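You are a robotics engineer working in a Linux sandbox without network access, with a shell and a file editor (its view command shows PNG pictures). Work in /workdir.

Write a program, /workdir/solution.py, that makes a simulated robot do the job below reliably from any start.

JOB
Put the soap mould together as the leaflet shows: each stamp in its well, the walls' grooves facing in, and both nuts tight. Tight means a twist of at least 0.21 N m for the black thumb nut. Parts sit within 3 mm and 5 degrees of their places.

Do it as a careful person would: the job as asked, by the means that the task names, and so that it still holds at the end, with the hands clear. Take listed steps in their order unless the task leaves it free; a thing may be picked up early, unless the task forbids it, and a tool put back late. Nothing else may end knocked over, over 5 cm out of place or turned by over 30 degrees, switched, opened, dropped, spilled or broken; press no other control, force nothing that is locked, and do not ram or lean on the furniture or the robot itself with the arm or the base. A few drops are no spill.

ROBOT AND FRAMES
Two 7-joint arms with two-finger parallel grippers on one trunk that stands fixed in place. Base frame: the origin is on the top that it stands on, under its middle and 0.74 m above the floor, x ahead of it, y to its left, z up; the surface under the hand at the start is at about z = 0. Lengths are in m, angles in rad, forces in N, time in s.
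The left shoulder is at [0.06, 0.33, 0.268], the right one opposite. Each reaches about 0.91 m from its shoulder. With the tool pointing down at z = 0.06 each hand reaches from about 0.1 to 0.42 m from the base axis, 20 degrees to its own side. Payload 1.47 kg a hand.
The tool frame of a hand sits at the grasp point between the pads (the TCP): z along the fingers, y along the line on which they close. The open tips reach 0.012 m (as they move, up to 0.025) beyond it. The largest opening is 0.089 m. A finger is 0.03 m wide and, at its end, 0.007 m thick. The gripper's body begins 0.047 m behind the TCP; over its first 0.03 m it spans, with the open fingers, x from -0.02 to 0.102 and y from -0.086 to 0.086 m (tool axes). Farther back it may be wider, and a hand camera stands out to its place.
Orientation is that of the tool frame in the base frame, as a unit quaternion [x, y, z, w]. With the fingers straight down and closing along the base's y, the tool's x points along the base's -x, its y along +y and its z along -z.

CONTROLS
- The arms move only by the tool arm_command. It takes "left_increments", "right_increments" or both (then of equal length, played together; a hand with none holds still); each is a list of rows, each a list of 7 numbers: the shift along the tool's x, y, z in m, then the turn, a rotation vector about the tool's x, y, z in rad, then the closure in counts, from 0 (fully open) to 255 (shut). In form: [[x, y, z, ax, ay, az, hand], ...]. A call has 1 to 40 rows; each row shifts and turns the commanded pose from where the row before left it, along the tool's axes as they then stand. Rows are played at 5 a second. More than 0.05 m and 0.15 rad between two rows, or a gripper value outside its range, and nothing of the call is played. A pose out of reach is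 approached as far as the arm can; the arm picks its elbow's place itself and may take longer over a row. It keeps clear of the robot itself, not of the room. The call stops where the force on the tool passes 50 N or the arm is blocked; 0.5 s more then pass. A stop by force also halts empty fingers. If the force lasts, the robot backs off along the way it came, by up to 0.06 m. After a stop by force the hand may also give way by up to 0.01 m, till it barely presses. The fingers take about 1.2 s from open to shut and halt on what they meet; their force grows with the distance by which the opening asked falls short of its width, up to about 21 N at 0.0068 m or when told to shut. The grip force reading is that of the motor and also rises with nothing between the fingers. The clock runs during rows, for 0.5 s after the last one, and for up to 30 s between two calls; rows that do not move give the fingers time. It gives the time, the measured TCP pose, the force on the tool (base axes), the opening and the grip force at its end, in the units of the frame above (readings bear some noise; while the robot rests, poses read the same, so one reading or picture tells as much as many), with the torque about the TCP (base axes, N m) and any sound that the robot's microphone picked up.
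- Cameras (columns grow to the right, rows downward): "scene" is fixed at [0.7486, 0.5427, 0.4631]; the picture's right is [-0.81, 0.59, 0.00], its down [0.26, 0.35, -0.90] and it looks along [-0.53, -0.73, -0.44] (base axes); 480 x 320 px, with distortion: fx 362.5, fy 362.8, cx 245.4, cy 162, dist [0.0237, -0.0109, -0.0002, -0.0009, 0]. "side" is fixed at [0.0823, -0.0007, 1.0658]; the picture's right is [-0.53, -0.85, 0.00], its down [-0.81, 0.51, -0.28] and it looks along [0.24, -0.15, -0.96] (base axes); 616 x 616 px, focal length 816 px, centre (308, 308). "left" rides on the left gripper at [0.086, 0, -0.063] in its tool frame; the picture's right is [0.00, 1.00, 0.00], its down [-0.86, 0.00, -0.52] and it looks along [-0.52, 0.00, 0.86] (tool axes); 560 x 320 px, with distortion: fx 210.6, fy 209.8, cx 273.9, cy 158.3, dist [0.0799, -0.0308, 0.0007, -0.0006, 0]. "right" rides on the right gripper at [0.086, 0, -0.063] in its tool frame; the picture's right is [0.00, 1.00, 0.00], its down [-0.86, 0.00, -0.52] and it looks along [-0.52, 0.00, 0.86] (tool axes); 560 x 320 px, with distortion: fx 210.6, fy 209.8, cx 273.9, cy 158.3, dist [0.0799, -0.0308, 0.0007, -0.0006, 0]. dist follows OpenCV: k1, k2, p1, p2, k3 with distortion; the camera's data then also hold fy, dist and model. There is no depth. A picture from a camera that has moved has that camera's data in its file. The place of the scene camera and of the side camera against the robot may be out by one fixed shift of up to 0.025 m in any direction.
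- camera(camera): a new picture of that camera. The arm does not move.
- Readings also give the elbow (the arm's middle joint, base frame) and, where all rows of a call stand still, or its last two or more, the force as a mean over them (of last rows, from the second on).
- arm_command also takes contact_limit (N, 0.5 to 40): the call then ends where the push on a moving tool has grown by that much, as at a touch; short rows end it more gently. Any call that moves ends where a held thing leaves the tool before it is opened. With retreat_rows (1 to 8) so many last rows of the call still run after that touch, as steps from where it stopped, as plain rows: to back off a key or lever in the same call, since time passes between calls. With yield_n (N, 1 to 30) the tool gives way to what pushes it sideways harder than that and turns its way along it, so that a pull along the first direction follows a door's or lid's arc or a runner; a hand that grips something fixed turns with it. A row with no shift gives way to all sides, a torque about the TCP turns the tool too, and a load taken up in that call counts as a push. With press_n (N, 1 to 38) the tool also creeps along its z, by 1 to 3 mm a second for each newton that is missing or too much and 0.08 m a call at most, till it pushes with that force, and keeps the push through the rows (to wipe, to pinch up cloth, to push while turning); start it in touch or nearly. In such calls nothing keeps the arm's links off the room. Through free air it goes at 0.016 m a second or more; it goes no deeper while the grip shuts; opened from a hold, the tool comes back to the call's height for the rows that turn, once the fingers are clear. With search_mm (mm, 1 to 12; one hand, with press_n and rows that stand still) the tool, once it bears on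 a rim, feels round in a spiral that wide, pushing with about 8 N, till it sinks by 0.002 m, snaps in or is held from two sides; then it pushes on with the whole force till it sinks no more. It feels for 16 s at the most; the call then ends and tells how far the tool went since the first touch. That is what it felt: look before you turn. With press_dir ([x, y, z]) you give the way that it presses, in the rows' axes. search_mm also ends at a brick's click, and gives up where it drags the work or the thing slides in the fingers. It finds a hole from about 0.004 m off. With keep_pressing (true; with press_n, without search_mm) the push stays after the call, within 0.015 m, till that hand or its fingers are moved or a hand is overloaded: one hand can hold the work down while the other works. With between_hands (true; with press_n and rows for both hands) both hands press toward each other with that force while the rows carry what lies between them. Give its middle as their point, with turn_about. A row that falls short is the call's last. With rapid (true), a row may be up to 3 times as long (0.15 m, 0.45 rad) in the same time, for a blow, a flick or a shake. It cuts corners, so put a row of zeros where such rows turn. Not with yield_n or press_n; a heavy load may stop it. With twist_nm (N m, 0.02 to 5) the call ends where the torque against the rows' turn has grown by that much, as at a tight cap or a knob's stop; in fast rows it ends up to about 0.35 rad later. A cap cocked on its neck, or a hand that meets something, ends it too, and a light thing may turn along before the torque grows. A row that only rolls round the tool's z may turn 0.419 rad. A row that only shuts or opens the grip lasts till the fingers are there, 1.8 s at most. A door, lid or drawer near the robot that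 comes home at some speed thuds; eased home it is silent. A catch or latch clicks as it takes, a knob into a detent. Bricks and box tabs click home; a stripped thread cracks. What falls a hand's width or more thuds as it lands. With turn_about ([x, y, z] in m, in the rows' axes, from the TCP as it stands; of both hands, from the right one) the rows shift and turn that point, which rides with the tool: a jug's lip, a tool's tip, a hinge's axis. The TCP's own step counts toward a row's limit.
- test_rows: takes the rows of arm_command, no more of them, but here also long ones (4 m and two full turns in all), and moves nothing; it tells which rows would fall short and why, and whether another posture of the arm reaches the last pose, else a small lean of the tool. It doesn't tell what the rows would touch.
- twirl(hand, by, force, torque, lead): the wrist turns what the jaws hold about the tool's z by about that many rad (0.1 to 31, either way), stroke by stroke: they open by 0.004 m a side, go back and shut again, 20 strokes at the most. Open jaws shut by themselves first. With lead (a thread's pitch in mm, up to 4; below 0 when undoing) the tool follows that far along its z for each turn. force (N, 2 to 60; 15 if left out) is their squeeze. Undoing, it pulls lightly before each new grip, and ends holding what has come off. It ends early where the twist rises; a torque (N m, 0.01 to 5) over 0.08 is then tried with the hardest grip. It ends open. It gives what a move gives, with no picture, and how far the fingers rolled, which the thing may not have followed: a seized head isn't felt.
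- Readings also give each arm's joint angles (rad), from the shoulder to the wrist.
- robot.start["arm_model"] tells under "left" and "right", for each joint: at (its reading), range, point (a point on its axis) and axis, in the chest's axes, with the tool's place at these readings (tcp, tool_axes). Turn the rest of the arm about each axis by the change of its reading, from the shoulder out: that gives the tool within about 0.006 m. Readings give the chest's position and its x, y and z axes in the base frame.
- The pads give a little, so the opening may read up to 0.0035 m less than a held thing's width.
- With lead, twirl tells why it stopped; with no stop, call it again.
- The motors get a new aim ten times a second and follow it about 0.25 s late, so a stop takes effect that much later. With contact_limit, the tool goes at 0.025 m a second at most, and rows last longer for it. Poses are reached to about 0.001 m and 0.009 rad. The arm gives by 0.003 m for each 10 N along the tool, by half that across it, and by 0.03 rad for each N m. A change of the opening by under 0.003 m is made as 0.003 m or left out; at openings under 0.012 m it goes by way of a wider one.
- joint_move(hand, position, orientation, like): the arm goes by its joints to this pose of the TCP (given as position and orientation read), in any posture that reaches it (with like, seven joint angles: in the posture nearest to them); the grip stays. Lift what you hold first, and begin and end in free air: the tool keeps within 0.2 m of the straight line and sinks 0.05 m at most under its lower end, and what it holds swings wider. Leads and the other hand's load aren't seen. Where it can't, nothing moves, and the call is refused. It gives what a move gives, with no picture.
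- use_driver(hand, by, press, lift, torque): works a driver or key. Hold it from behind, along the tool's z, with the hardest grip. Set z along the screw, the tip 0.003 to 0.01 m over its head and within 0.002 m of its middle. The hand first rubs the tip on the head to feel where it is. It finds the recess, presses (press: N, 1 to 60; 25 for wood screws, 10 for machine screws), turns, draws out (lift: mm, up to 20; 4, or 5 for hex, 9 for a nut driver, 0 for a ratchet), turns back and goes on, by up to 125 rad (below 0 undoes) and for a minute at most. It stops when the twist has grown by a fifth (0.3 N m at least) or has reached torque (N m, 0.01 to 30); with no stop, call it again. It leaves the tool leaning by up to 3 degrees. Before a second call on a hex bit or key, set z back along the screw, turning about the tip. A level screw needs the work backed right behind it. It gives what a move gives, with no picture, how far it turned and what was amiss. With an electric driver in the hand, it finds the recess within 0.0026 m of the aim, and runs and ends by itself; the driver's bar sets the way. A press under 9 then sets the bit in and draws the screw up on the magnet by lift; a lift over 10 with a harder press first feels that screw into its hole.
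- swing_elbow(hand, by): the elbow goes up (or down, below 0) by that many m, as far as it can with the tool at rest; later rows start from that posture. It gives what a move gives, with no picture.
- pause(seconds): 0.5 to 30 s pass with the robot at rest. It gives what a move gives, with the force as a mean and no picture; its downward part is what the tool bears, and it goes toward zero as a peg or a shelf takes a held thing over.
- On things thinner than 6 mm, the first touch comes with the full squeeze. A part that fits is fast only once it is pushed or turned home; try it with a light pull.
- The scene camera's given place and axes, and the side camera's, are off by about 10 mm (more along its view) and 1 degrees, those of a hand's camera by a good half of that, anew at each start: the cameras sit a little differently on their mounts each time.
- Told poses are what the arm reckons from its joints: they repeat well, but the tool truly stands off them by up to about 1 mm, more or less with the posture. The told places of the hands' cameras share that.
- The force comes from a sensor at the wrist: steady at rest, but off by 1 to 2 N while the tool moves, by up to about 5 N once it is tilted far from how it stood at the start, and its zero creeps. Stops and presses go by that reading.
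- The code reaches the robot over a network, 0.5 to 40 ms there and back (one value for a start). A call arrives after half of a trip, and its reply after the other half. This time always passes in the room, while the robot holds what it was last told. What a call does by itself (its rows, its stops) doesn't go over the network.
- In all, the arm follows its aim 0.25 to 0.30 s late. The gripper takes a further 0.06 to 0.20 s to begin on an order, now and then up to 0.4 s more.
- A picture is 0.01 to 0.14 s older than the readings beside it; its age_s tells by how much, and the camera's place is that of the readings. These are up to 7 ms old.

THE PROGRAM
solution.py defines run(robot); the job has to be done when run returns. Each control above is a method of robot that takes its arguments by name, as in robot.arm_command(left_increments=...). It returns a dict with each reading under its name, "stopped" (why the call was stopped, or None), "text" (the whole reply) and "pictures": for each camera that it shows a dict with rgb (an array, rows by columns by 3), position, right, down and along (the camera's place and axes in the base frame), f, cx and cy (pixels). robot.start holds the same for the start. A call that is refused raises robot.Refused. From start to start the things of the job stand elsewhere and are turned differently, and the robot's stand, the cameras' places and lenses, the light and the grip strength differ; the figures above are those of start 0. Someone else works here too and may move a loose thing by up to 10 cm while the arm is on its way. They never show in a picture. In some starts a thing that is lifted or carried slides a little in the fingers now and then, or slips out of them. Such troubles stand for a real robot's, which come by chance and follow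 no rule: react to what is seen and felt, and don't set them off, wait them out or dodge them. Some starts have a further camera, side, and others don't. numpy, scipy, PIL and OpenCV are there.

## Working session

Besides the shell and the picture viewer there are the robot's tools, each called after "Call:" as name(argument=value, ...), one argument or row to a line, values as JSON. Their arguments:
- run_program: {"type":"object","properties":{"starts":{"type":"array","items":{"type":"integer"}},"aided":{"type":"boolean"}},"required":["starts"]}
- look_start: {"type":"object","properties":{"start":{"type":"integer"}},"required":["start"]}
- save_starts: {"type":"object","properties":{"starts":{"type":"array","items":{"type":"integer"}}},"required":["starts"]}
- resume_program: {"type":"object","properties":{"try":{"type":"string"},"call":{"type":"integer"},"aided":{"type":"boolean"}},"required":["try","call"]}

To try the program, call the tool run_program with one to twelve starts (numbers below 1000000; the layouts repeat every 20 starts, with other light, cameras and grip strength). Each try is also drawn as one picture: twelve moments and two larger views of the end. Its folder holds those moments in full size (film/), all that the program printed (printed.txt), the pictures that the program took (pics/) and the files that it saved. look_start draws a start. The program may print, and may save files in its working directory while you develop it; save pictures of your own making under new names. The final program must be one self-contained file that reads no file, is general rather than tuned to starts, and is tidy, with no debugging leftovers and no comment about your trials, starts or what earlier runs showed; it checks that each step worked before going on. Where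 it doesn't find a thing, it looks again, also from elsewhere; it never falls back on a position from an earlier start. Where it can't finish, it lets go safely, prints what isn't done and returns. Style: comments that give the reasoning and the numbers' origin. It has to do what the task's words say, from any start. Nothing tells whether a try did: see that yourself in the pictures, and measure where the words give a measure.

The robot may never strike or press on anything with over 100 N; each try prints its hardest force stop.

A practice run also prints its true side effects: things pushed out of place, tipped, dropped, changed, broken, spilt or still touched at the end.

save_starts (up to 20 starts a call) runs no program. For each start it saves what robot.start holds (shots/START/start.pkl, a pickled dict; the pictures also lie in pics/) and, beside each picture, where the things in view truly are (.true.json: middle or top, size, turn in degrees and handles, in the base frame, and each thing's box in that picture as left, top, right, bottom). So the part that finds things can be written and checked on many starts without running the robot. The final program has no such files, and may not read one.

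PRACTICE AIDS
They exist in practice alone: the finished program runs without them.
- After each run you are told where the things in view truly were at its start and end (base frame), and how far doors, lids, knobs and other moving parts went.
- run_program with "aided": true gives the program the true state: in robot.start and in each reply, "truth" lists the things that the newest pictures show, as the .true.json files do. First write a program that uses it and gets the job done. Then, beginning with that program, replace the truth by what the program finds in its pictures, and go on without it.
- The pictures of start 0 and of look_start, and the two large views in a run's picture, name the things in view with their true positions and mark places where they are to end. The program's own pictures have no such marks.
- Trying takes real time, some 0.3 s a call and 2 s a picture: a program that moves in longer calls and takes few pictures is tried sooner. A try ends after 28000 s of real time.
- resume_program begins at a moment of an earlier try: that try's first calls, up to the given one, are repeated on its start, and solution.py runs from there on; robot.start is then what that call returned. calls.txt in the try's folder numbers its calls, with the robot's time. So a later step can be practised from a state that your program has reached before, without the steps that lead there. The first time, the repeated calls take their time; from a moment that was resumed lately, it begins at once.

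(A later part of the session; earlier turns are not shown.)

```bash
cd /workdir && cat src/20_view.py
```

```text
# --------------------------------------------------------------------------------------
# Pictures and edge fits
# --------------------------------------------------------------------------------------

class View:
    """A picture of a hand camera. Its pose follows that hand's calibration."""

    def __init__(self, picture, hand):
        self.hand, self.opening = hand, hand.opening
        axes = np.array([picture["right"], picture["down"], picture["along"]], float).T
        # The place comes from the tool's reading, since moves are reckoned in that; the picture's
        # axes have more digits than the tool's quaternion.
        self.tool = shift(*hand.pose[:3, 3])
        self.tool[:3, :3] = Rotation.from_matrix(axes @ CAMERA_IN_TOOL[:3, :3].T).as_matrix()
        self.told = self.tool @ CAMERA_IN_TOOL
        self.focal = np.float32([picture["f"], picture.get("fy", picture["f"])])
        self.centre = np.float32([picture["cx"], picture["cy"]])
        self.dist = np.float32(picture.get("dist", np.zeros(5)))
        self.rgb = cv2.GaussianBlur(np.asarray(picture["rgb"], np.float32), (0, 0), 0.6)
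        self.mask_fingers()

    @property
    def pose(self):
        return self.told @ self.hand.mount

    def pixels(self, local):
        """Pixels of points given in the camera's frame."""
        depth = np.maximum(local[..., 2], 1e-3)
        x, y = local[..., 0] / depth, local[..., 1] / depth
        k1, k2, p1, p2, k3 = self.dist
        r2 = np.minimum(x * x + y * y, 2.6)     # past the corners the polynomial folds back
        gain = 1 + r2 * (k1 + r2 * (k2 + r2 * k3))
        bent = [x * gain + 2 * p1 * x * y + p2 * (r2 + 2 * x * x),
                y * gain + p1 * (r2 + 2 * y * y) + 2 * p2 * x * y]
        return np.stack(bent, -1) * self.focal + self.centre

    def project(self, points):
        return self.pixels(apply(inv(self.pose), points))

    def shows(self, pixels, border=3):
        """Which pixels lie in the picture and beside the fingers."""
        inner = np.clip(pixels, border, np.array(self.rgb.shape[1::-1]) - 1 - border)
        columns, rows = np.moveaxis(np.int32(inner.round()), -1, 0)
        return (inner == pixels).all(-1) & (self.fingers[rows, columns] == 0)

    def sample(self, pixels):
        pixels = pixels.astype(np.float32)
        return cv2.remap(self.rgb, pixels[..., 0], pixels[..., 1], cv2.INTER_LINEAR, borderMode=cv2.BORDER_REPLICATE)

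    def mask_fingers(self):
        self.fingers = np.zeros(self.rgb.shape[:2], np.uint8)
        to_camera = inv(CAMERA_IN_TOOL @ self.hand.mount)
        for box in finger_boxes(self.opening):
            corners = self.pixels(apply(to_camera, box.grown(0.7 * MM).corners()))
            cv2.fillConvexPoly(self.fingers, cv2.convexHull(np.int32(corners.round())), 1)

    def from_above(self, grid):
        """The picture as it falls on a grid of points, and where it shows them."""
        to_camera = np.float32(inv(self.pose))
        local = grid @ to_camera[:3, :3].T + to_camera[:3, 3]
        pixels = self.pixels(local)
        return self.sample(pixels), self.shows(pixels) & (local[..., 2] > 0.02)

    def edge_offsets(self, pixels, normals, reach):
        """For each pixel, how far along its normal the best edge lies, and how strong that is."""
        steps = np.arange(-reach - 1.0, reach + 1.01, 0.5)
        line = pixels[:, None] + steps[:, None] * normals[:, None]
        along = normals[:, None, ::-1] * [1, -1]
        profile = sum(self.sample(line + k * along) for k in (-1, 0, 1)) / 3
        slope = np.linalg.norm(profile[:, 2:] - profile[:, :-2], axis=2)
        before, here, after = slope[:, :-2], slope[:, 1:-1], slope[:, 2:]
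        steps = steps[2:-2]
        nearness = np.exp(-(steps / reach) ** 2)
        merit = np.sqrt(here) * nearness * ((here >= before) & (here > after))
        best = np.arange(len(pixels)), merit.argmax(1)
        curve = np.minimum(before[best] - 2 * here[best] + after[best], -1e-6)
        offsets = steps[best[1]] + np.clip(0.25 * (before[best] - after[best]) / curve, -0.25, 0.25)
        # Grain and contrast both grow with the root of the brightness, so shade does not matter.
        strength = here[best] / np.sqrt(profile.mean((1, 2)) + 10) * (merit[best] > 0)
        return offsets, strength


class Fit:
    """A pose found in pictures: 'support' is the share of the expected edges that are there."""

    def __init__(self, pose, support, count):
        self.pose, self.support, self.count = pose, support, count


def edge_terms(view, shape, pose, reach, others=()):
    """Compares a shape's visible edges with a picture.

    Gives the edge points, their offsets in pixels, their weights, the edges' strengths, and how
    the offsets change as the points shift in the shape's frame.
    """
    to_camera = inv(view.pose) @ pose
    eye = inv(to_camera)[:3, 3]
    points, tangents, weights = shape.visible_edges(eye)
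    local = apply(to_camera, points)
    pixels = view.pixels(local)
    keep = view.shows(pixels, reach + 2) & (local[:, 2] > 0.02)
    for box in others:
        keep[keep] = ~box.hides(apply(pose, points[keep]), view.pose[:3, 3])
    points, tangents, weights, local, pixels = (a[keep] for a in (points, tangents, weights, local, pixels))
    if not len(points):
        return points, weights, weights, weights, points
    rates = np.stack([view.pixels(local + 1e-5 * to_camera[:3, k]) - pixels for k in range(3)], -1) / 1e-5
    running = np.einsum("nij,nj->ni", rates, tangents)
    normals = unit(running)[:, ::-1] * [1, -1]
    offsets, strength = view.edge_offsets(pixels, normals, reach)
    # Points that crowd into one pixel tell no more than one would.
    weights = weights * np.minimum(1, np.linalg.norm(running, axis=1) * shape.spacing / 2)
    return points, offsets, weights, strength, np.einsum("ni,nij->nj", normals, rates)


def fit(views, shape, start, spread, reaches=(5, 3.5, 2.5, 2, 1.5), others=(), mount_of=None, motions=()):
    """Draws a shape onto its edges in the views, by Gauss-Newton steps with a shrinking search.

    'spread' tells how far the pose may be from 'start' along and about the shape's axes, and
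    'motions' are steps that it may have made besides. With 'mount_of', that hand's camera mount
    is fitted as well.
    """
    mount_spread = [8 * MM] * 3 + [1 * DEG] * 3     # "a good half" of 10 mm and 1 degree
    variance = np.diag(np.r_[spread, mount_spread] ** 2)
    variance[:6, :6] += sum(np.outer(motion, motion) for motion in motions)
    stiffness = np.linalg.inv(variance)
    pose, support, count = start, 0.0, 0.0
    for reach in reaches if views else ():
        rates, offsets, weights, strengths = [], [], [], []
        for view in views:
            points, offset, weight, strength, rate = edge_terms(view, shape, pose, reach, others)
            to_camera = inv(view.pose) @ pose
            seen_rate = rate @ to_camera[:3, :3].T * (view.hand is mount_of)
            rates.append(np.c_[rate, np.cross(points, rate),
                               -seen_rate, -np.cross(apply(to_camera, points), seen_rate)])
            offsets.append(offset), weights.append(weight), strengths.append(strength)
        rates, offsets, weights, strengths = map(np.concatenate, (rates, offsets, weights, strengths))
        count = weights.sum()
        if count < 5:
            return Fit(start, 0.0, count)
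        trust = strengths ** 2 / (strengths ** 2 + 0.4 ** 2)
        away = np.r_[six_of(inv(start) @ pose), six_of(mount_of.mount) if mount_of else np.zeros(6)]
        change = np.zeros(12)
        for _ in range(6):
            left = offsets - rates @ change
            weight = weights * trust / (1 + (left / (0.3 * reach)) ** 2)
            change = np.linalg.solve((rates.T * weight) @ rates + stiffness,
                                     (rates.T * weight) @ offsets - stiffness @ away)
        pose = pose @ step(change[:6])
        if mount_of:
            mount_of.mount = mount_of.mount @ step(change[6:])
        support = (weights * trust * np.exp(-(left / 0.9) ** 2)).sum() / count
    return Fit(pose, support, count)


def edge_field(image):
    """Edge directions as doubled angles, so that clutter and edges off the plane cancel in a mean."""
    image = np.sqrt(image + 10)
    gx, gy = cv2.Sobel(image, -1, 0, 1) / 8, cv2.Sobel(image, -1, 1, 0) / 8
    xx, yy, xy = (np.einsum("ijk,ijk->ij", a, b) for a, b in ((gx, gx), (gy, gy), (gx, gy)))
    return (xx - yy + 2j * xy) / (xx + yy + 0.2 ** 2)


class Plan:
    """Several views laid over the x-y plane of a frame, as a map with x down its rows."""

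    def __init__(self, views, frame, area, pitch):
        self.views, self.frame, self.pitch = views, frame @ shift(area[0], area[2]), pitch
        self.steps = np.arange(0, area[1] - area[0], pitch), np.arange(0, area[3] - area[2], pitch)
        self.edges = self.mean(edge_field)

    @property
    def grid(self):
        x, y = np.meshgrid(*self.steps, indexing="ij")
        return np.float32(apply(self.frame, np.stack([x, y, 0 * x], -1)))

    def cells(self, points):
        return np.int32(np.round(apply(inv(self.frame), points)[:, :2] / self.pitch))

    def mean(self, measure):
        """The mean of a measure over the views that show a place; what only one shows counts for less."""
        grid, total, self.count = self.grid, 0, np.float32(0)
        for view in self.views:
            image, seen = view.from_above(grid)
            total, self.count = total + measure(image) * seen, self.count + seen
        return total / (self.count + np.float32(0.3))

    def match(self, outline, yaws):
        """For each place, how well the outline (points, tangents, weights) fits, and at which yaw."""
        points, tangents, weights = outline
        margin = int(np.hypot(*points[:, :2].T).max() / self.pitch) + 2
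        size = [fft.next_fast_len(count + margin) for count in self.edges.shape]
        spectrum = fft.fft2(np.complex64(self.edges), size)
        best, best_yaw = np.full(self.edges.shape, -1.0), np.zeros(self.edges.shape)
        for yaw in yaws:
            cells = np.int32(np.round(apply(turn(EZ, yaw), points)[:, :2] / self.pitch))
            template = np.zeros(size, np.complex64)
            np.add.at(template, tuple(cells.T), -weights * np.exp(2j * (np.arctan2(*tangents.T[1::-1]) + yaw)))
            score = fft.ifft2(spectrum * fft.fft2(template).conj()).real[:best.shape[0], :best.shape[1]]
            score = score / weights[weights > 0].sum()
            best_yaw[score > best] = yaw
            best = np.maximum(best, score)
        return best, best_yaw

    def peaks(self, score, yaws, least, most, apart=8 * MM):
        """The scores and poses of the best places."""
        size = 2 * int(apart / self.pitch) + 1
        cells = np.argwhere((score >= cv2.dilate(score, np.ones((size, size), np.uint8))) & (score > least))
        return [(score[row, column], self.frame @ shift(row * self.pitch, column * self.pitch) @ turn(EZ, yaws[row, column]))
                for row, column in cells[np.argsort(-score[tuple(cells.T)])][:most]]
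```

```bash
cd /workdir && cat src/30_find.py
```

```text
# --------------------------------------------------------------------------------------
# Finding things
# --------------------------------------------------------------------------------------

TABLE = (0.05, 0.62, -0.72, 0.66)       # the ranges of x and y that the hands reach
SURE, PLAUSIBLE, DOUBTFUL = 0.6, 0.45, 0.3      # for the share of a thing's edges that are seen
PLAIN = 0.017                           # a motif's lines are 3 to 10 % darker, grain under 1 %
LEVEL = [8 * MM, 8 * MM, 0.3 * MM, 0.1 * DEG, 0.1 * DEG, 3 * DEG]   # spread of what stands on the table


def levelled(pose, height):
    return shift(*pose[:2, 3], height) @ turn(EZ, yaw_of(pose))


def squared(pose):
    """The nearest pose that has one of its axes upright."""
    up = pose[2, :3]
    axis = np.sign(up) * (np.arange(3) == abs(up).argmax())
    return pose @ turn(unit(np.cross(axis, up)), np.arccos(min(axis @ up, 1)))


def around(point, kinds):
    """The area in which a part that was at a point may be now; things get moved by up to 0.1 m."""
    return np.repeat(point[:2], 2) + np.array([-1, 1, -1, 1]) * (0.14 + max(kind.length for kind in kinds) / 2)


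def find_base(views, others=()):
    """The best fit of the base in any one view, since a camera not yet calibrated misjudges distances."""
    points, tangents, weights = BASE.outline(np.eye(4))
    starts = []
    for view in views:
        plan = Plan([view], shift(z=BASE_TOP), TABLE, 4 * MM)
        score, yaws = plan.match((points, tangents, np.ones_like(weights)), np.arange(0, 180, 3) * DEG)
        starts += [(score, view, pose) for score, pose in plan.peaks(score, yaws, 0.1, 2)]
    fits = [fit([view], BASE, pose, [8 * MM] * 3 + [1 * DEG] * 3, (5, 4, 3, 2, 1.5), others)
            for _, view, pose in sorted(starts, key=lambda start: -start[0])[:10]]
    return max(fits, key=lambda found: found.support * min(found.count, 200), default=None)


def calibrate(hand, views, base):
    """Fits a hand's camera mount to the base, from the middle view outwards; gives the base's fit."""
    middle = len(views) // 2
    for some in (views[middle:middle + 1], views[middle - 1:middle + 2], views, views):
        found = fit(some, BASE, levelled(base, BASE_TOP), LEVEL, (12, 9, 6, 4, 3, 2) if len(some) < len(views)
                    else (6, 4, 3, 2, 1.5, 1.5), mount_of=hand)
        base = found.pose
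    return found


def find_leaflet(views):
    """The leaflet's pose, or None. It leans back by 30 degrees somewhere ahead of the base."""
    starts = []
    for foot in np.arange(0.38, 0.62, 0.008):
        plan = Plan(views, shift(foot) @ LEAFLET_SLOPE, (-0.02, 0.32, -0.55, 0.45), 4 * MM)
        starts += plan.peaks(*plan.match(LEAFLET.outline(np.eye(4)), np.arange(-8, 9, 2) * DEG), 0.15, 1)
    fits = [fit(views, LEAFLET, pose, [10 * MM] * 3 + [2 * DEG] * 3)
            for _, pose in sorted(starts, key=lambda start: -start[0])[:3]]
    best = max(fits, key=lambda found: found.support, default=None)
    return best.pose if best and best.support > 0.3 else None


def find_fixture(views, shape, height):
    """The boxes of something that stands on the table with its outline at a height, if it is to be seen."""
    plan = Plan(views, shift(z=height), TABLE, 3 * MM)
    starts = plan.peaks(*plan.match(shape.outline(np.eye(4)), np.arange(0, 180, 2) * DEG), 0.15, 3)
    fits = [fit(nearest_views(views, pose[:3, 3]), shape, pose @ turn(EZ, half), LEVEL)
            for _, pose in starts for half in (0, np.pi)]
    best = max(fits, key=lambda found: found.support, default=None)
    dev("fixture", [round(s[0], 2) for s in starts], [round(f.support, 2) for f in fits], best and best.pose)  # dev
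    return moved(shape.boxes, best.pose) if best and best.support > PLAUSIBLE else []


class Thing:
    """A part where it was seen; 'quality' tells how well its edges and its colour were there."""

    def __init__(self, kind, pose, quality=1.0, count=0.0):
        self.kind, self.pose, self.quality, self.count = kind, pose, quality, count
        self.failures = 0

    @property
    def place(self):
        return self.pose[:3, 3]

    @property
    def tilt(self):
        return np.arccos(min(abs(self.pose[2, 2]), 1))

    @property
    def underside(self):
        return self.place[2] - self.kind.below_middle(self.pose)

    def boxes(self):
        return moved(self.kind.shape.boxes, self.pose)


def nearest_views(views, point, most=6):
    """The closest views that show a point, all of one hand, as the arms disagree by a little."""
    views = sorted((view for view in views if view.shows(view.project(point[None]), 10)[0]
                    and (point - view.pose[:3, 3]) @ view.pose[:3, 2] > 0),
                   key=lambda view: np.linalg.norm(view.pose[:3, 3] - point))
    by_hand = [[view for view in views if view.hand is hand][:most] for hand in {view.hand for view in views}]
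    return max(by_hand, default=[],
               key=lambda some: sum(np.linalg.norm(view.pose[:3, 3] - point) ** -2 for view in some))


def colour_share(views, kind, pose, others=()):
    points = apply(pose, kind.core)
    points = points[points[:, 2] >= np.median(points[:, 2]) - 2 * MM]
    hits = []
    for view in views:
        pixels = view.project(points)
        keep = view.shows(pixels)
        for box in others:
            keep &= ~box.hides(points, view.pose[:3, 3])
        hits += list(kind.coloured(view.sample(pixels[None]))[0, keep])
    return np.mean(hits) if hits else 0.0


def relief(views, stamp):
    """How deep the fine dark lines on a stamp's upper face are, as a share of its brightness."""
    x, y = np.meshgrid(*[np.arange(-14, 14.1, 0.5) * MM] * 2)
    pose = disc_pose(stamp, EZ)
    grid, inner = np.float32(apply(pose, np.stack([x, y, 0 * x + 6.5 * MM], -1))), np.hypot(x, y) < 12 * MM
    depths = []
    for view in views:
        image, seen = view.from_above(grid)
        if seen.all() and unit(view.pose[:3, 3] - stamp.place) @ pose[:3, 2] > 0.5:
            # Petals are outlined by lines under 4 mm wide; the edges of shadows leave no trace in this.
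            lines = cv2.morphologyEx(cv2.GaussianBlur(np.log(image.mean(-1) + 5), (0, 0), 1.2), cv2.MORPH_BLACKHAT,
                                     cv2.getStructuringElement(cv2.MORPH_ELLIPSE, (9, 9)))
            depths.append(np.percentile(lines[inner], 92))
    dev("  relief", np.array(depths) * 100)  # dev
    return np.median(depths) if depths else np.inf


def examine(views, kind, start, spread, others=(), reaches=(5, 3.5, 2.5, 2, 1.5), motions=()):
    """Fits a part near a start pose, either way round."""
    others = [box for box in others
              if np.linalg.norm(box.pose[:3, 3] - start[:3, 3]) < np.linalg.norm(box.half) + kind.length / 2 + 0.08]
    fits = [fit(views, kind.shape, start @ twin, spread, reaches, others, motions=motions) for twin in kind.twins]
    # A nut is upside down only if it has fallen.
    best = max(fits, key=lambda found: found.support + 0.04 * kind.round * found.pose[2, 2])
    colour = min(1, colour_share(views, kind, best.pose, others) / 0.6)
    return Thing(kind, best.pose, best.support * colour, best.count)


def rests(kind):
    """The ways a part may lie, the likelier first: its attitudes and the heights of its top.

    It lies on the table or on the felt of the tray or rack, 8 mm higher; the bar also on its
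    supports. Discs that are tilted or on edge are tried from wherever their colour shows.
    """
    floors = np.array([16, 8, 0] if kind is BAR else [8, 0]) * MM
    attitudes = [np.eye(4)] + ([turn(EX, np.pi / 2)] if kind.height > kind.width else [])
    return [(attitude, floors + 2 * kind.below_middle(attitude)) for attitude in attitudes]


def mean_at(volume, offsets):
    """For each cell, the mean of the cells at these offsets from it."""
    total = np.zeros_like(volume)
    for offset in np.int32(offsets.round()):
        here, there = (tuple(slice(max(way * cells, 0), count + min(way * cells, 0))
                             for cells, count in zip(offset, volume.shape)) for way in (-1, 1))
        total[here] += volume[there]
    return total / len(offsets)


class Search:
    """Looks for parts in an area of the table, in the given views. A thorough search allows for
    parts that have fallen, and may lie at any slant on the mould or on each other."""

    def __init__(self, views, area=TABLE, thorough=False):
        self.views, self.area, self.thorough, self.plans = views, area, thorough, {}

    def plan(self, height):
        level = round(height / (2 * MM))
        if level not in self.plans:
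            self.plans[level] = Plan(self.views, shift(z=level * 2 * MM), self.area, 1.5 * MM)
        return self.plans[level]

    def colours(self, kind, plan, radius):
        return cv2.GaussianBlur(plan.mean(kind.coloured), (0, 0), radius / plan.pitch)

    def outlines(self, kind, attitude, tops):
        down = shift(z=-kind.below_middle(attitude)) @ attitude
        yaws = [0] if kind.round else np.arange(0, np.pi, 6 * MM / kind.length)
        starts = []
        for top in tops:
            plan = self.plan(top)
            score, yaw = plan.match(kind.shape.outline(down), yaws)
            colour = np.minimum(1, 2 * self.colours(kind, plan, 6 * MM if kind.round else 1.5 * MM))
            starts += [(score, shift(z=top - pose[2, 3]) @ pose @ down)
                       for score, pose in plan.peaks(score * colour, yaw, 0.2, 8)]
        return [pose for _, pose in sorted(starts, key=lambda start: -start[0])]

    def blobs(self, kind):
        """Places where a disc's colour stands out, the clearest first. Felt has the nut's colour but is less dark."""
        peaks = []
        for height in (0.016, 0.044, 0.06, 0.086) if self.thorough else (0.016,):
            plan = self.plan(height)
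            score = self.colours(kind, plan, 6 * MM)
            if kind is NUT:
                bright = plan.mean(lambda image: np.log(image.max(-1) + 10))
                inner, outer = (cv2.GaussianBlur(bright, (0, 0), radius / plan.pitch) for radius in (6 * MM, 18 * MM))
                score = score * (outer - inner) * (plan.count > 1)
            else:
                score = score - self.colours(kind, plan, 18 * MM)
            peaks += plan.peaks(score, 0 * score, 0.08, 8)
        return [pose for _, pose in sorted(peaks, key=lambda peak: -peak[0])]

    def tumbled(self, kind, place, others):
        """The best fit of a disc at any tilt."""
        views = nearest_views(self.views, place, 4)
        starts = [shift(*place) @ turn(EZ, yaw * DEG) @ turn(EX, tilt * DEG) @ twin for twin in kind.twins
                  for tilt, turns in ((0, 1), (25, 8), (55, 8), (90, 4)) for yaw in 45 * np.arange(turns)]
        spread = [6 * MM] * 3 + [15 * DEG] * 3
        fits = sorted((fit(views, kind.shape, start, spread, (5, 3.5, 2.5)) for start in starts),
                      key=lambda found: -found.support)
        return max((examine(nearest_views(self.views, place), kind, found.pose, spread, others, (3, 2, 1.5))
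                    for found in fits[:3]), key=lambda thing: thing.quality)

    def strewn(self, kind, others):
        """Poses at any slant in which a long part's upper three long edges would explain edges in the views."""
        cell = np.array([4, 3, 3]) * MM
        plans = [Plan(self.views, shift(z=z), self.area, cell[1]) for z in np.arange(0, 0.115, cell[0])]
        stack = np.array([plan.edges for plan in plans], np.complex64)
        cells = np.moveaxis(np.indices(stack.shape), 0, -1) * cell + [0, self.area[0], self.area[2]]
        places = np.float32(cells[..., [1, 2, 0]])
        for box in others:
            stack[(abs(apply(inv(box.pose), places)) < box.half + 2 * MM).all(-1)] = 0
        axis = np.linspace(-0.42, 0.42, 13)[:, None] * kind.length * EX
        section = np.array([(0, a, b) for a in (-0.5, 0.5) for b in (-0.5, 0.5)]) * kind.size
        starts = []
        for yaw in np.arange(0, np.pi, 9 * MM / kind.length):
            along = (-stack * np.complex64(np.exp(-2j * yaw))).real
            for slope in np.arange(-36, 37, 4) * DEG:
                attitudes = [turn(EZ, yaw) @ turn(EY, slope) @ turn(EX, roll) for roll in np.arange(0, 180, 15) * DEG]
                lines = mean_at(along, apply(attitudes[0], axis)[:, [2, 0, 1]] / cell)
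                # Most directions have no long edge at all.
                for attitude in attitudes if lines.max() > 0.3 else ():
                    corners = apply(attitude, section)
                    score = mean_at(lines, corners[corners[:, 2].argsort()[1:]][:, [2, 0, 1]] / cell)
                    best = np.unravel_index(score.argmax(), score.shape)
                    starts.append((score[best], shift(*places[best]) @ attitude))
        kept = []
        for _, pose in sorted(starts, key=lambda start: -start[0]):
            if len(kept) < 60 and all(distance(pose, other, 0.04) > 0.014 for other in kept):
                kept.append(pose)
        return kept

    def slanted(self, kind, starts, others):
        """The best fits of a long part from rough poses. Its parallel edges let a fit catch on the
        wrong ones, so the better fits are nudged in every way until they get no better."""
        spread = [8 * MM, 4 * MM, 4 * MM, 10 * DEG, 3 * DEG, 3 * DEG]
        nudges = [step(size * way) for way in np.diag([7 * MM, 4 * MM, 4 * MM, 15 * DEG, 3 * DEG, 3 * DEG])
                  for size in (-2, -1, 1, 2)]

        def tried(starts):
            return sorted((examine(nearest_views(self.views, start[:3, 3], 4), kind, start, spread, others, (5, 3.5, 2.5, 1.5))
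                           for start in starts), key=lambda thing: -thing.quality)

        for thing in tried(starts)[:5]:
            for _ in range(4):
                better = tried(thing.pose @ nudge for nudge in nudges)[0]
                if better.quality < thing.quality + 0.02:
                    break
                thing = better
            yield thing

    def find(self, kind, count, others):
        """Up to 'count' parts of a kind that lie clear of the boxes in 'others', the best first."""
        found = []

        def free(thing):
            return clearance(thing.boxes(), others) > -3 * MM and -6 * MM < thing.underside < (0.1 if self.thorough else 0.03)

        def best(least):
            kept = []
            for thing in sorted(found, key=lambda thing: -thing.quality):
                if thing.quality > least and all(clearance(thing.boxes(), other.boxes()) > -3 * MM for other in kept):
                    kept.append(thing)
            return kept[:count]

        for attitude, tops in rests(kind):
            if len(best(SURE)) < count:
                tilt = 15 * DEG if kind.round else 4 * DEG
                starts = [start for start in self.outlines(kind, attitude, tops) if free(Thing(kind, start))]
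                found += filter(free, (examine(nearest_views(self.views, start[:3, 3]), kind, start,
                                               [4 * MM] * 3 + [tilt] * 3, others) for start in starts[:2 * count + 4]))
        if kind.round and (self.thorough or len(best(SURE)) < count):
            sure = [box for thing in best(SURE) for box in thing.boxes()]
            places = [pose[:3, 3] for pose in self.blobs(kind) if clearance([Box(pose, [MM] * 3)], others + sure) > 0]
            found += filter(free, (self.tumbled(kind, place, others) for place in places[:count + 2 + 6 * self.thorough]))
        elif self.thorough:
            found += filter(free, self.slanted(kind, self.strewn(kind, others), others))
        self.found = found  # dev
        return best(DOUBTFUL)


def disc_pose(disc, towards=None):
    """A disc's pose with its x level, and turned over if its z points away from 'towards'."""
    normal = disc.pose[:3, 2] * (1 if towards is None or disc.pose[:3, 2] @ towards >= 0 else -1)
    yaw = np.arctan2(normal[0], -normal[1]) if abs(normal[2]) < np.cos(0.5 * DEG) else 0
    return shift(*disc.place) @ turn(EZ, yaw) @ turn(EX, np.arccos(np.clip(normal[2], -1, 1)))
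```

```bash
cd /workdir && cat src/50_hand.py src/55_grips.py
```

```text
# --------------------------------------------------------------------------------------
# Moving a hand
# --------------------------------------------------------------------------------------

CAMERA_IN_TOOL = np.array([[0.0, -0.8563, -0.5164, 0.086],
                           [1.0, 0.0, 0.0, 0.0],
                           [0.0, -0.5164, 0.8563, -0.063],
                           [0.0, 0.0, 0.0, 1.0]])
COUNTS = [255, 225, 200, 150, 100, 50, 0]                       # closure against opening, as read
OPENINGS = [0.0, 0.0101, 0.0187, 0.0367, 0.0538, 0.0722, 0.0889]
WIDE = OPENINGS[-1]
SAFE = 0.125            # above the studs with the nuts on them, the tallest things but the leaflet
ELBOW_OUT = 0.40        # the forearm stands 0.11 out from the elbow, and furniture may be near


class Mishap(Exception):
    """A step did not work out; the part is looked for anew and the step is tried again."""


class Impasse(Exception):
    """The job cannot go on."""


class Blocked(Mishap):
    """A hand did not get to a pose."""


class Slip(Mishap):
    def __init__(self, kind, pose):
        super().__init__(f"the {kind.name} slipped out of the fingers")
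        self.kind, self.pose = kind, pose


class Load:
    """A part in the fingers, with its pose in the tool's frame."""

    def __init__(self, kind, grip, pose):
        self.kind, self.grip, self.pose = kind, grip, pose

    def follow(self, view):
        """Corrects the pose if a picture shows that the part has slid; tells whether it has.

        One view tells little about depth. But between the pads a part can only sink and swing, and
        it is taken to have done the least that explains the picture. A disc's swing does no harm.
        """
        to_part, start = inv(self.pose), view.tool @ self.pose
        down, axis = to_part[:3, :3] @ unit(view.tool[2, :3] * [-1, 0, -1]), to_part[:3, 1]
        pads = apply(to_part, [0, 0, tip_reach(self.grip.width) - 8 * MM])
        # Besides, a plate may be gripped a little off its place, and a disc's rounded edges make it look farther off.
        slack = -2.5 * unit(apply(inv(start), view.pose[:3, 3])) if self.kind.round else 0.8 * np.cross(down, axis)
        motions = np.array([np.r_[slack * MM, 0, 0, 0], np.r_[down * MM, 0, 0, 0], np.r_[np.cross(pads, axis), axis] * DEG])

        def slid(slack, sink, swing):
            return shift(*pads) @ turn(axis, swing * DEG) @ shift(*-pads) @ step(np.dot([slack, sink], motions[:2]))

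        def best(guesses, spreads):
            fits = [fit([view], self.kind.shape, start @ slid(*guess), [0.2 * MM] * 3 + [0.1 * DEG] * 3, (4, 3, 2, 1.5),
                        motions=motions * np.array(spreads)[:, None]) for guess in itertools.product(*guesses)]
            found = max(fits, key=lambda found: found.support * min(found.count, 0.8 * fits[0].count))
            return found.support, *np.linalg.lstsq(motions.T, six_of(inv(start) @ found.pose), rcond=None)[0][1:]

        still = best([(0, 1, -1), [0], [0]], [1, 0, 0])
        sunk = best([(0, 1, -1), (2, 4, 6, 8), [0]], [1, 1.5, 0])
        swung = still if self.kind.round else best([[0], (1, -2, 4, 7), (3, -3, 6, -6, 9, -9, 12, -12)], [1, 1.5, 2])
        dev("  in hand", np.array(still), np.array(sunk), np.array(swung))  # dev
        if swung[0] > max(still[0], sunk[0]) + 0.12 and abs(swung[2]) > 2.5:
            self.pose = self.pose @ slid(0, *swung[1:])
        elif sunk[0] > still[0] + 0.1 and sunk[1] > 2:
            self.pose = self.pose @ slid(0, sunk[1], 0)
        else:
            return False
        dev("  SLID", to_part @ self.pose)  # dev
        return True


def raised(pose, height):
    return shift(z=height) @ pose


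def way_out(tool):
    """The steepest way out from between the pads."""
    return unit(EZ - tool[2, 1] * tool[:3, 1])


def line(begin, end, pace=0.03, spin=0.12):
    """The poses of the rows that lead straight from one pose to another."""
    way, roll = end[:3, 3] - begin[:3, 3], six_of(inv(begin) @ end)[3:]
    count = int(np.ceil(max(np.linalg.norm(way) / pace, np.linalg.norm(roll) / spin, 1) - 1e-6))
    return [shift(*(t * way)) @ begin @ turn(roll, t) for t in np.arange(1, count + 1) / count]


def looking(at, yaw, lean, distance):
    """The tool pose that has a point in the middle of its picture. A lean raises the camera's side."""
    pose = pointing_down([0, 0, 0], yaw) @ turn(EY, lean)
    camera = pose @ CAMERA_IN_TOOL
    return shift(*(np.asarray(at) - distance * camera[:3, 2] - camera[:3, 3])) @ pose


class Arm:
    """The joints of one arm. Left to itself, the arm swings its elbow out as the tool turns and
    does not mind the room, so long ways are gone by the joints, in postures chosen here."""

    def __init__(self, start, name):
        model = start["arm_model"][name]
        self.at, self.range, self.axes = (np.array(model[key], float) for key in ("at", "range", "axis"))
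        self.points = np.array(model["point"]) + start["chest position"]
        self.tool = shift(*np.add(model["tcp"], start["chest position"]))
        self.tool[:3, :3] = Rotation.from_matrix(np.transpose(model["tool_axes"])).as_matrix()
        self.shoulder = self.points[0]
        self.side = np.sign(self.shoulder[1])
        # Elbow and wrist keep off their stops and off the straight line, so that rows can go on from there.
        self.range += [0.12, -0.12]
        self.range[3], self.range[5, 0] = (0.25, 3.12), 0.12

    def bearing(self, point):
        return np.arctan2(*(point[:2] - self.shoulder[:2])[::-1])

    def radius(self, point):
        return np.linalg.norm(point[:2] - self.shoulder[:2])

    def outside(self, point, radius):
        """The point, moved away from the shoulder's axis if it is nearer than that."""
        return point + (point - self.shoulder) * [1, 1, 0] * max(0, radius / self.radius(point) - 1)

    def links(self, joints):
        """The joints' points and axes and the tool's pose at these angles."""
        motion, points, axes = np.eye(4), [], []
        for point, axis, angle in zip(self.points, self.axes, joints - self.at):
            points.append(motion[:3, :3] @ point + motion[:3, 3])
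            axes.append(motion[:3, :3] @ axis)
            joint = turn(axis, angle)
            joint[:3, 3] = point - joint[:3, :3] @ point
            motion = motion @ joint
        return np.array(points), np.array(axes), motion @ self.tool

    def solve(self, pose, joints):
        """Newton steps to a pose with the third joint held; gives the angles or None."""
        joints, free = np.array(joints, float), [0, 1, 3, 4, 5, 6]
        for _ in range(25):
            points, axes, tool = self.links(joints)
            error = np.r_[pose[:3, 3] - tool[:3, 3], cv2.Rodrigues(pose[:3, :3] @ tool[:3, :3].T)[0].ravel()]
            if abs(error).max() < 1e-3:
                joints = wrap(joints)
                return joints if ((self.range[:, 0] < joints) & (joints < self.range[:, 1])).all() else None
            rates = np.c_[np.cross(axes, tool[:3, 3] - points), axes][free]
            change = np.linalg.solve(rates @ rates.T + 1e-4 * np.eye(6), rates @ error)
            joints[free] += change / max(1, abs(change).max() / 0.6)
        return None

    def elbow_out(self, joints):
        return self.side * self.links(joints)[0][3, 1]

    def wrist_turn(self, pose):
        """About the last joint's angle: the way out from the shoulder against the camera's side."""
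        sideways = pose[:3, 0] + np.cross(EZ, pose[:3, 1])
        return wrap(self.bearing(pose[:3, 3]) - np.arctan2(sideways[1], sideways[0]))

    def posture(self, pose, like=None):
        """The angles for a pose, with the elbow as in 'like' or as upright as may be; else None."""
        bearing = self.bearing(pose[:3, 3] - 0.2 * pose[:3, 2])
        guesses = [[bearing, -0.2, swivel, 2.0, 0, 1.3, self.wrist_turn(pose)]
                   for swivel in (0, 0.35, -0.35, 0.7, -0.7, 1.05, -1.05)]
        for guess in guesses if like is None else [like] + guesses:
            joints = self.solve(pose, guess)
            # Inwards the camera's pole stands between the arms.
            if joints is not None and 0.16 < self.elbow_out(joints) < ELBOW_OUT:
                return joints
        return None

    def route(self, begin, end, boxes, obstacles, splits=3):
        """Postures that lead from one to another, going straight in the joints, or None."""
        way = [begin + t * (end - begin) for t in np.linspace(0, 1, 13)]
        tools = [self.links(joints)[2] for joints in way]
        swept = [moved(boxes, tool) for tool in tools]
        # Nowhere on the way may things be much worse than they are at its ends.
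        margins = np.array([(lowest(some) - SAFE + 0.01, clearance(some, obstacles) - 0.015,
                             ELBOW_OUT + 0.015 - self.elbow_out(joints)) for some, joints in zip(swept, way)])
        if (margins >= np.minimum(0, np.minimum(margins[0], margins[-1]) - 2 * MM)).all():
            return [end]
        for lift in (0.03, 0.09) if splits else ():
            middle = tools[6].copy()
            middle[:3, 3] = self.outside((tools[0][:3, 3] + tools[-1][:3, 3]) / 2, 0.27) + lift * EZ
            between = self.posture(middle)
            first = between is not None and self.route(begin, between, boxes, obstacles, splits - 1)
            second = first and self.route(between, end, boxes, obstacles, splits - 1)
            if second:
                return first + second
        return None


class Hand(Arm):
    """An arm at work. Rows count from the commanded pose, so that is tracked as 'aim'."""

    def __init__(self, robot, name):
        super().__init__(robot.start, name)
        self.robot, self.name = robot, name
        self.closure = 0
        self.mount = np.eye(4)      # where the camera truly sits, against where it is told to
        self.load = None
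        self.note(robot.start)
        self.aim = self.pose.copy()

    def note(self, reply):
        self.reply = reply
        self.pose = shift(*reply[self.name + "_position"])
        self.pose[:3, :3] = Rotation.from_quat(reply[self.name + "_orientation"]).as_matrix()
        self.joints = np.array(reply[self.name + "_joint angles"])
        self.opening = reply[self.name + "_opening"]
        self.force = np.array(reply.get(self.name + "_mean force", reply[self.name + "_ft_force"]))
        self.torque = np.array(reply[self.name + "_wrist_torque"])  # dev
        return reply

    def check_load(self):
        if self.load and self.opening < 0.4 * self.load.grip.width:
            load, self.load = self.load, None
            raise Slip(load.kind, self.pose @ load.pose)

    def held(self):
        return moved(self.load.kind.shape.boxes, self.load.pose) if self.load else []

    def boxes(self):
        return gripper_boxes(self.opening) + self.held()

    def over(self, tool):
        """The pose above this one at which the hand and its load are at a safe height."""
        return raised(tool, max(0, SAFE - lowest(moved(self.boxes(), tool))))

    def rows(self, poses):
        steps = [[*map(float, six_of(inv(a) @ b)), self.closure] for a, b in zip([self.aim] + poses, poses)]
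        return {self.name + "_increments": steps}

    def play(self, poses, **options):
        """Runs through the poses; tells whether it got to the end."""
        poses = [pose for begin, end in zip([self.aim] + poses, poses) for pose in line(begin, end)]
        for first in range(0, len(poses), 40):
            part = poses[first:first + 40]
            reply = self.note(self.robot.arm_command(**self.rows(part), **options))
            done = not reply["stopped"] and "hand out of reach" not in reply["text"]
            if "row's line" in (reply["stopped"] or ""):
                passed = [self.aim] + [pose for begin, end in zip([self.aim] + part, part)
                                       for pose in line(begin, end, 0.2 * MM)]
                self.aim = min(passed, key=lambda pose: np.linalg.norm(pose[:3, 3] - self.pose[:3, 3]))
            else:
                self.aim = part[-1] if done else self.pose.copy()
            self.check_load()
            if not done:
                return False
        return True

    def move(self, target, pace=0.03, settle=0, **options):
        """Goes straight. The arm needs two rows at rest to settle for a picture."""
        return self.play(line(self.aim, target, pace) + [target] * settle, **options)

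    def reaches(self, target):
        return "every row is in reach" in self.robot.test_rows(**self.rows(line(self.aim, target)))["text"]

    def rise(self):
        if lowest(moved(self.boxes(), self.aim)) < SAFE - 5 * MM:
            self.move(self.over(self.aim))

    def travel(self, target, obstacles, like=None):
        """Goes to a pose by way of a safe height."""
        self.rise()
        end = self.posture(target, like)
        route = end is not None and self.route(self.joints, end, self.boxes(), obstacles)
        if not route:
            raise Blocked(f"the {self.name} hand has no way to {target[:3, 3].round(2)}")
        for joints in route:
            pose = target if joints is end else self.links(joints)[2]
            try:
                reply = self.note(self.robot.joint_move(
                    hand=self.name, position=pose[:3, 3].tolist(), like=joints.tolist(),
                    orientation=Rotation.from_matrix(pose[:3, :3]).as_quat().tolist()))
            except self.robot.Refused as refusal:
                raise Blocked(f"the {self.name} hand may not go to {pose[:3, 3].round(2)}: {refusal}")
            self.aim = self.pose.copy() if reply["stopped"] else pose
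            self.check_load()
            if reply["stopped"]:
                raise Blocked(f"the {self.name} hand was stopped: {reply['stopped']}")

    def open_to(self, width):
        self.load = None
        self.closure = int(round(np.interp(width, OPENINGS, COUNTS)))
        self.play([self.aim])

    def twirl(self, **options):
        reply = self.note(self.robot.twirl(hand=self.name, **options))
        self.aim, self.closure = self.pose.copy(), int(np.interp(self.opening, OPENINGS, COUNTS))
        return reply

    def look(self):
        return View(self.robot.camera(camera=self.name)["pictures"][self.name], self)


# --------------------------------------------------------------------------------------
# Choosing grips
# --------------------------------------------------------------------------------------

class Grip:
    """A way to hold a part: the tool's pose in the part's frame and the width between the pads."""

    def __init__(self, tips, width, cost, straight):
        self.tool, self.width, self.cost, self.straight = tips @ shift(z=-tip_reach(width)), width, cost, straight


@cache
def grips_of(kind):
    """Every grip that is worth a try. Leaning about the closing line takes the wrist away from the
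    shoulder for parts close to it; grips off the middle dodge neighbours."""
    grips, down = [], turn(EX, np.pi)
    if kind.round:
        # A stamp stands 9.5 mm out of its well, and the tips have to stay above the base.
        faces = [(np.eye(4), (13, 9, 6)), (down, (14, 11))] if kind is NUT else [(np.eye(4), (8, 6, 4.5)), (down, (8, 6, 4.5))]
        for face, depths in faces:
            for lean in np.array([0, 12, -12, 24, -24, 36, -36, 50, -50, 70, -70, 90]) * DEG:
                for rank, depth in enumerate(depths):
                    past = (depth * MM - kind.height / 2) * np.cos(lean) + (6 * MM if abs(lean) > 60 * DEG else 0)
                    # Sideways, the low corner of a leaning finger comes nearer to the middle.
                    for aside in {0, 8 * MM * np.sign(lean)}:
                        grips.append(Grip(face @ down @ turn(EY, lean) @ shift(aside, 0, past), kind.width,
                                          rank ** 2 + abs(lean) + 40 * abs(aside), lean == 0))
        if kind is NUT:     # held by its hub, it leaves the wheel free for the other hand
            grips.append(Grip(shift(z=(HUB_HEIGHT - 0.8) * MM - kind.height / 2), 2 * HUB_RADIUS * MM, 1, True))
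        # One that stands on its edge in a tight place can also be taken by its faces.
        return grips + [Grip(turn(EX, np.pi / 2) @ shift(z=kind.width / 2 - depth) @ down, kind.height, 1, False)
                        for depth in (0.02, 0.012)]
    end = kind.length / 2 - 10 * MM
    offsets = [x for x in np.array([0, 14, 27, 40, 55]) * MM if x < end - 5 * MM] + [end] * (kind is not BAR)
    for quarter in range(4):
        width, height = (kind.height, kind.width) if quarter % 2 else (kind.width, kind.height)
        # The shallowest grip keeps the fingers' ribs out of a narrow gap.
        for rank, depth in enumerate(sorted({min(depth * MM, height - 1.2 * MM) for depth in (18, 13, 7)}, reverse=True)):
            for offset in {side * x for x in offsets for side in (-1, 1)}:
                for lean in np.array([0, 10, -10, 20, -20, 30, -30]) * DEG:
                    for yaw in (0, np.pi):
                        tips = (turn(EX, quarter * np.pi / 2) @ shift(offset, 0, height / 2 - depth)
                                @ turn(EZ, yaw) @ down @ turn(EY, lean))
                        grips.append(Grip(tips, width, 1.5 * rank ** 2 + (offset / 0.03) ** 2 + abs(lean), lean == 0))
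    return grips


class Hold:
    """A hand at a part: the tool's pose, the arm's posture, how wide the fingers open there, and a cost."""

    def __init__(self, hand, grip, tool, opening, cost, joints=None):
        self.hand, self.grip, self.tool, self.opening, self.cost, self.joints = hand, grip, tool, opening, cost, joints


def is_barred(barred, hand, tool):
    return any(other is hand and distance(bad, tool) < 8 * MM for other, bad in barred)


class Site:
    """Where a part is to be taken or left: the poses it may have there and what stands around.

    'gaps' are the gaps between pad and part to try for the open fingers, the widest first.
    """

    def __init__(self, kind, poses, obstacles, floor, gaps, barred=(), costs=None, steepest=42 * DEG):
        self.kind, self.floor, self.gaps, self.barred, self.steepest = kind, floor, gaps, barred, steepest
        self.poses = np.array([pose @ alike for pose in poses for alike in kind.alike])
        self.costs = np.repeat(costs or [0] * len(poses), len(kind.alike))
        place = poses[0][:3, 3]
        self.obstacles = [box for box in obstacles
                          if np.linalg.norm((box.pose[:3, 3] - place)[:2]) < np.linalg.norm(box.half) + 0.3]

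    def tools(self, grip):
        """The tool's poses for a grip that come from above, with the cost of their slant."""
        tools = self.poses @ grip.tool
        tilts, slopes = np.arccos(np.clip(-tools[:, 2, 2], -1, 1)), np.arcsin(abs(tools[:, 2, 1]).clip(0, 1))
        good = (tilts < self.steepest) & (slopes < (9 * DEG if self.kind.round else self.steepest))
        return list(zip(tools[good], (self.costs + (tilts / (20 * DEG)) ** 2 + (slopes / (6 * DEG)) ** 2 * self.kind.round)[good]))

    def least(self, grip):
        return min((cost for _, cost in self.tools(grip)), default=np.inf)

    def hold(self, hand, grip, limit=np.inf):
        """The cheapest hold with a grip that is free and in reach, or None."""
        holds = []
        for tool, cost in self.tools(grip):
            if (cost > limit or lowest(moved(finger_boxes(grip.width), tool)) < self.floor
                    or is_barred(self.barred, hand, tool)):
                continue
            cost += (hand.wrist_turn(tool) / 2.4) ** 4
            # Things that are not looked for, as the bin, are up to 0.07 high.
            cost += (max(0, 0.075 - lowest([CAMERA_BOX.moved(tool)])) / 0.02) ** 2
            for gap in self.gaps:
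                opening = max(grip.width + 2 * gap, 0.0135)   # narrower openings are reached by way of a wider one
                room = clearance(moved(gripper_boxes(opening), tool), self.obstacles)
                if room > min(1.2 * MM, gap / 2):
                    holds.append(Hold(hand, grip, tool, opening, cost + (5 * MM / min(room, gap + MM, 0.012)) ** 2))
                if room > gap:
                    break
        for hold in sorted((hold for hold in holds if hold.cost < limit), key=lambda hold: hold.cost):
            hold.joints = hand.posture(hold.tool)
            above = raised(hold.tool, SAFE + self.kind.height - lowest(moved(finger_boxes(grip.width), hold.tool)) - 0.018)
            if hold.joints is not None and hand.posture(above, hold.joints) is not None:
                hold.cost += 6 * abs(hold.joints[2]) + (max(0, hold.joints[3] - 2.95) / 0.12) ** 2
                return hold
        return None


def direct_way(hands, grips, source, target):
    """The cheapest pair of holds that takes a part from one site to another in one grip, or None."""
    best, limit = None, np.inf
    for least, grip in sorted(((grip.cost + source.least(grip) + target.least(grip), grip) for grip in grips),
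                              key=lambda pair: pair[0]):
        for hand in hands:
            if least + 1 >= limit:
                return best
            take = source.hold(hand, grip, limit - grip.cost)
            leave = take and target.hold(hand, grip, limit - grip.cost - take.cost)
            if leave and grip.cost + take.cost + leave.cost < limit:
                best, limit = (take, leave), grip.cost + take.cost + leave.cost
    return best


def best_holds(hand, grips, site, most):
    holds = []
    for grip in sorted(grips, key=lambda grip: grip.cost + site.least(grip)):
        if len(holds) < most and np.isfinite(site.least(grip)):
            holds += filter(None, [site.hold(hand, grip)])
    return holds


def meeting(first, second):
    """A pose for a part, midway between the arms, at which each hand can have its tool pose on it."""
    (_, left), (_, right) = sorted((first, second), key=lambda pair: -pair[0].side)
    across = unit(right[:3, 2] - left[:3, 2])
    upright = np.eye(4)
    upright[:3, :3] = Rotation.align_vectors([EY], [across])[0].as_matrix()
    poses = [shift(0.36, 0, 0.23) @ turn(EY, angle * DEG) @ upright for angle in range(0, 360, 15)]
    # The hands should come from above and have their cameras turned away from the arms.
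    for pose in sorted(poses, key=lambda pose: (pose @ (left + right))[2, 2] - 0.2 * (pose @ (left + right))[0, 0])[:8]:
        if all(hand.posture(pose @ tool @ shift(z=back)) is not None for hand, tool in (first, second) for back in (0, -0.07)):
            return pose
    return None


def handover_way(hands, grips, source, target):
    """For a part that lies on its side or upside down: a hold to take it, a grip for the other hand
    from the side that is to be up, and the part's pose as it changes hands. None if there is none."""
    kind, options = source.kind, []
    for giver, taker in (hands, hands[::-1]):
        leaves = best_holds(taker, [grip for grip in grips if grip.straight], target, 10)
        for take in best_holds(giver, [grip for grip in grips if grip.straight or kind.round], source, 60) if leaves else ():
            giving = moved(gripper_boxes(take.opening) + finger_boxes(take.grip.width), take.grip.tool)
            for leave in leaves:
                for alike in kind.alike:
                    tool = alike @ leave.grip.tool
                    room = clearance(giving, moved(gripper_boxes(leave.grip.width + 0.02) + finger_boxes(leave.grip.width), tool))
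                    if room > 2 * MM:
                        cost = take.cost + 0.1 * take.grip.cost + leave.cost + leave.grip.cost + (0.02 / room) ** 2
                        options.append((cost, take, leave, tool))
    for _, take, leave, tool in sorted(options, key=lambda option: option[0])[:40]:
        pose = meeting((take.hand, take.grip.tool), (leave.hand, tool))
        if pose is not None:
            return take, leave, tool, pose
    return None
```

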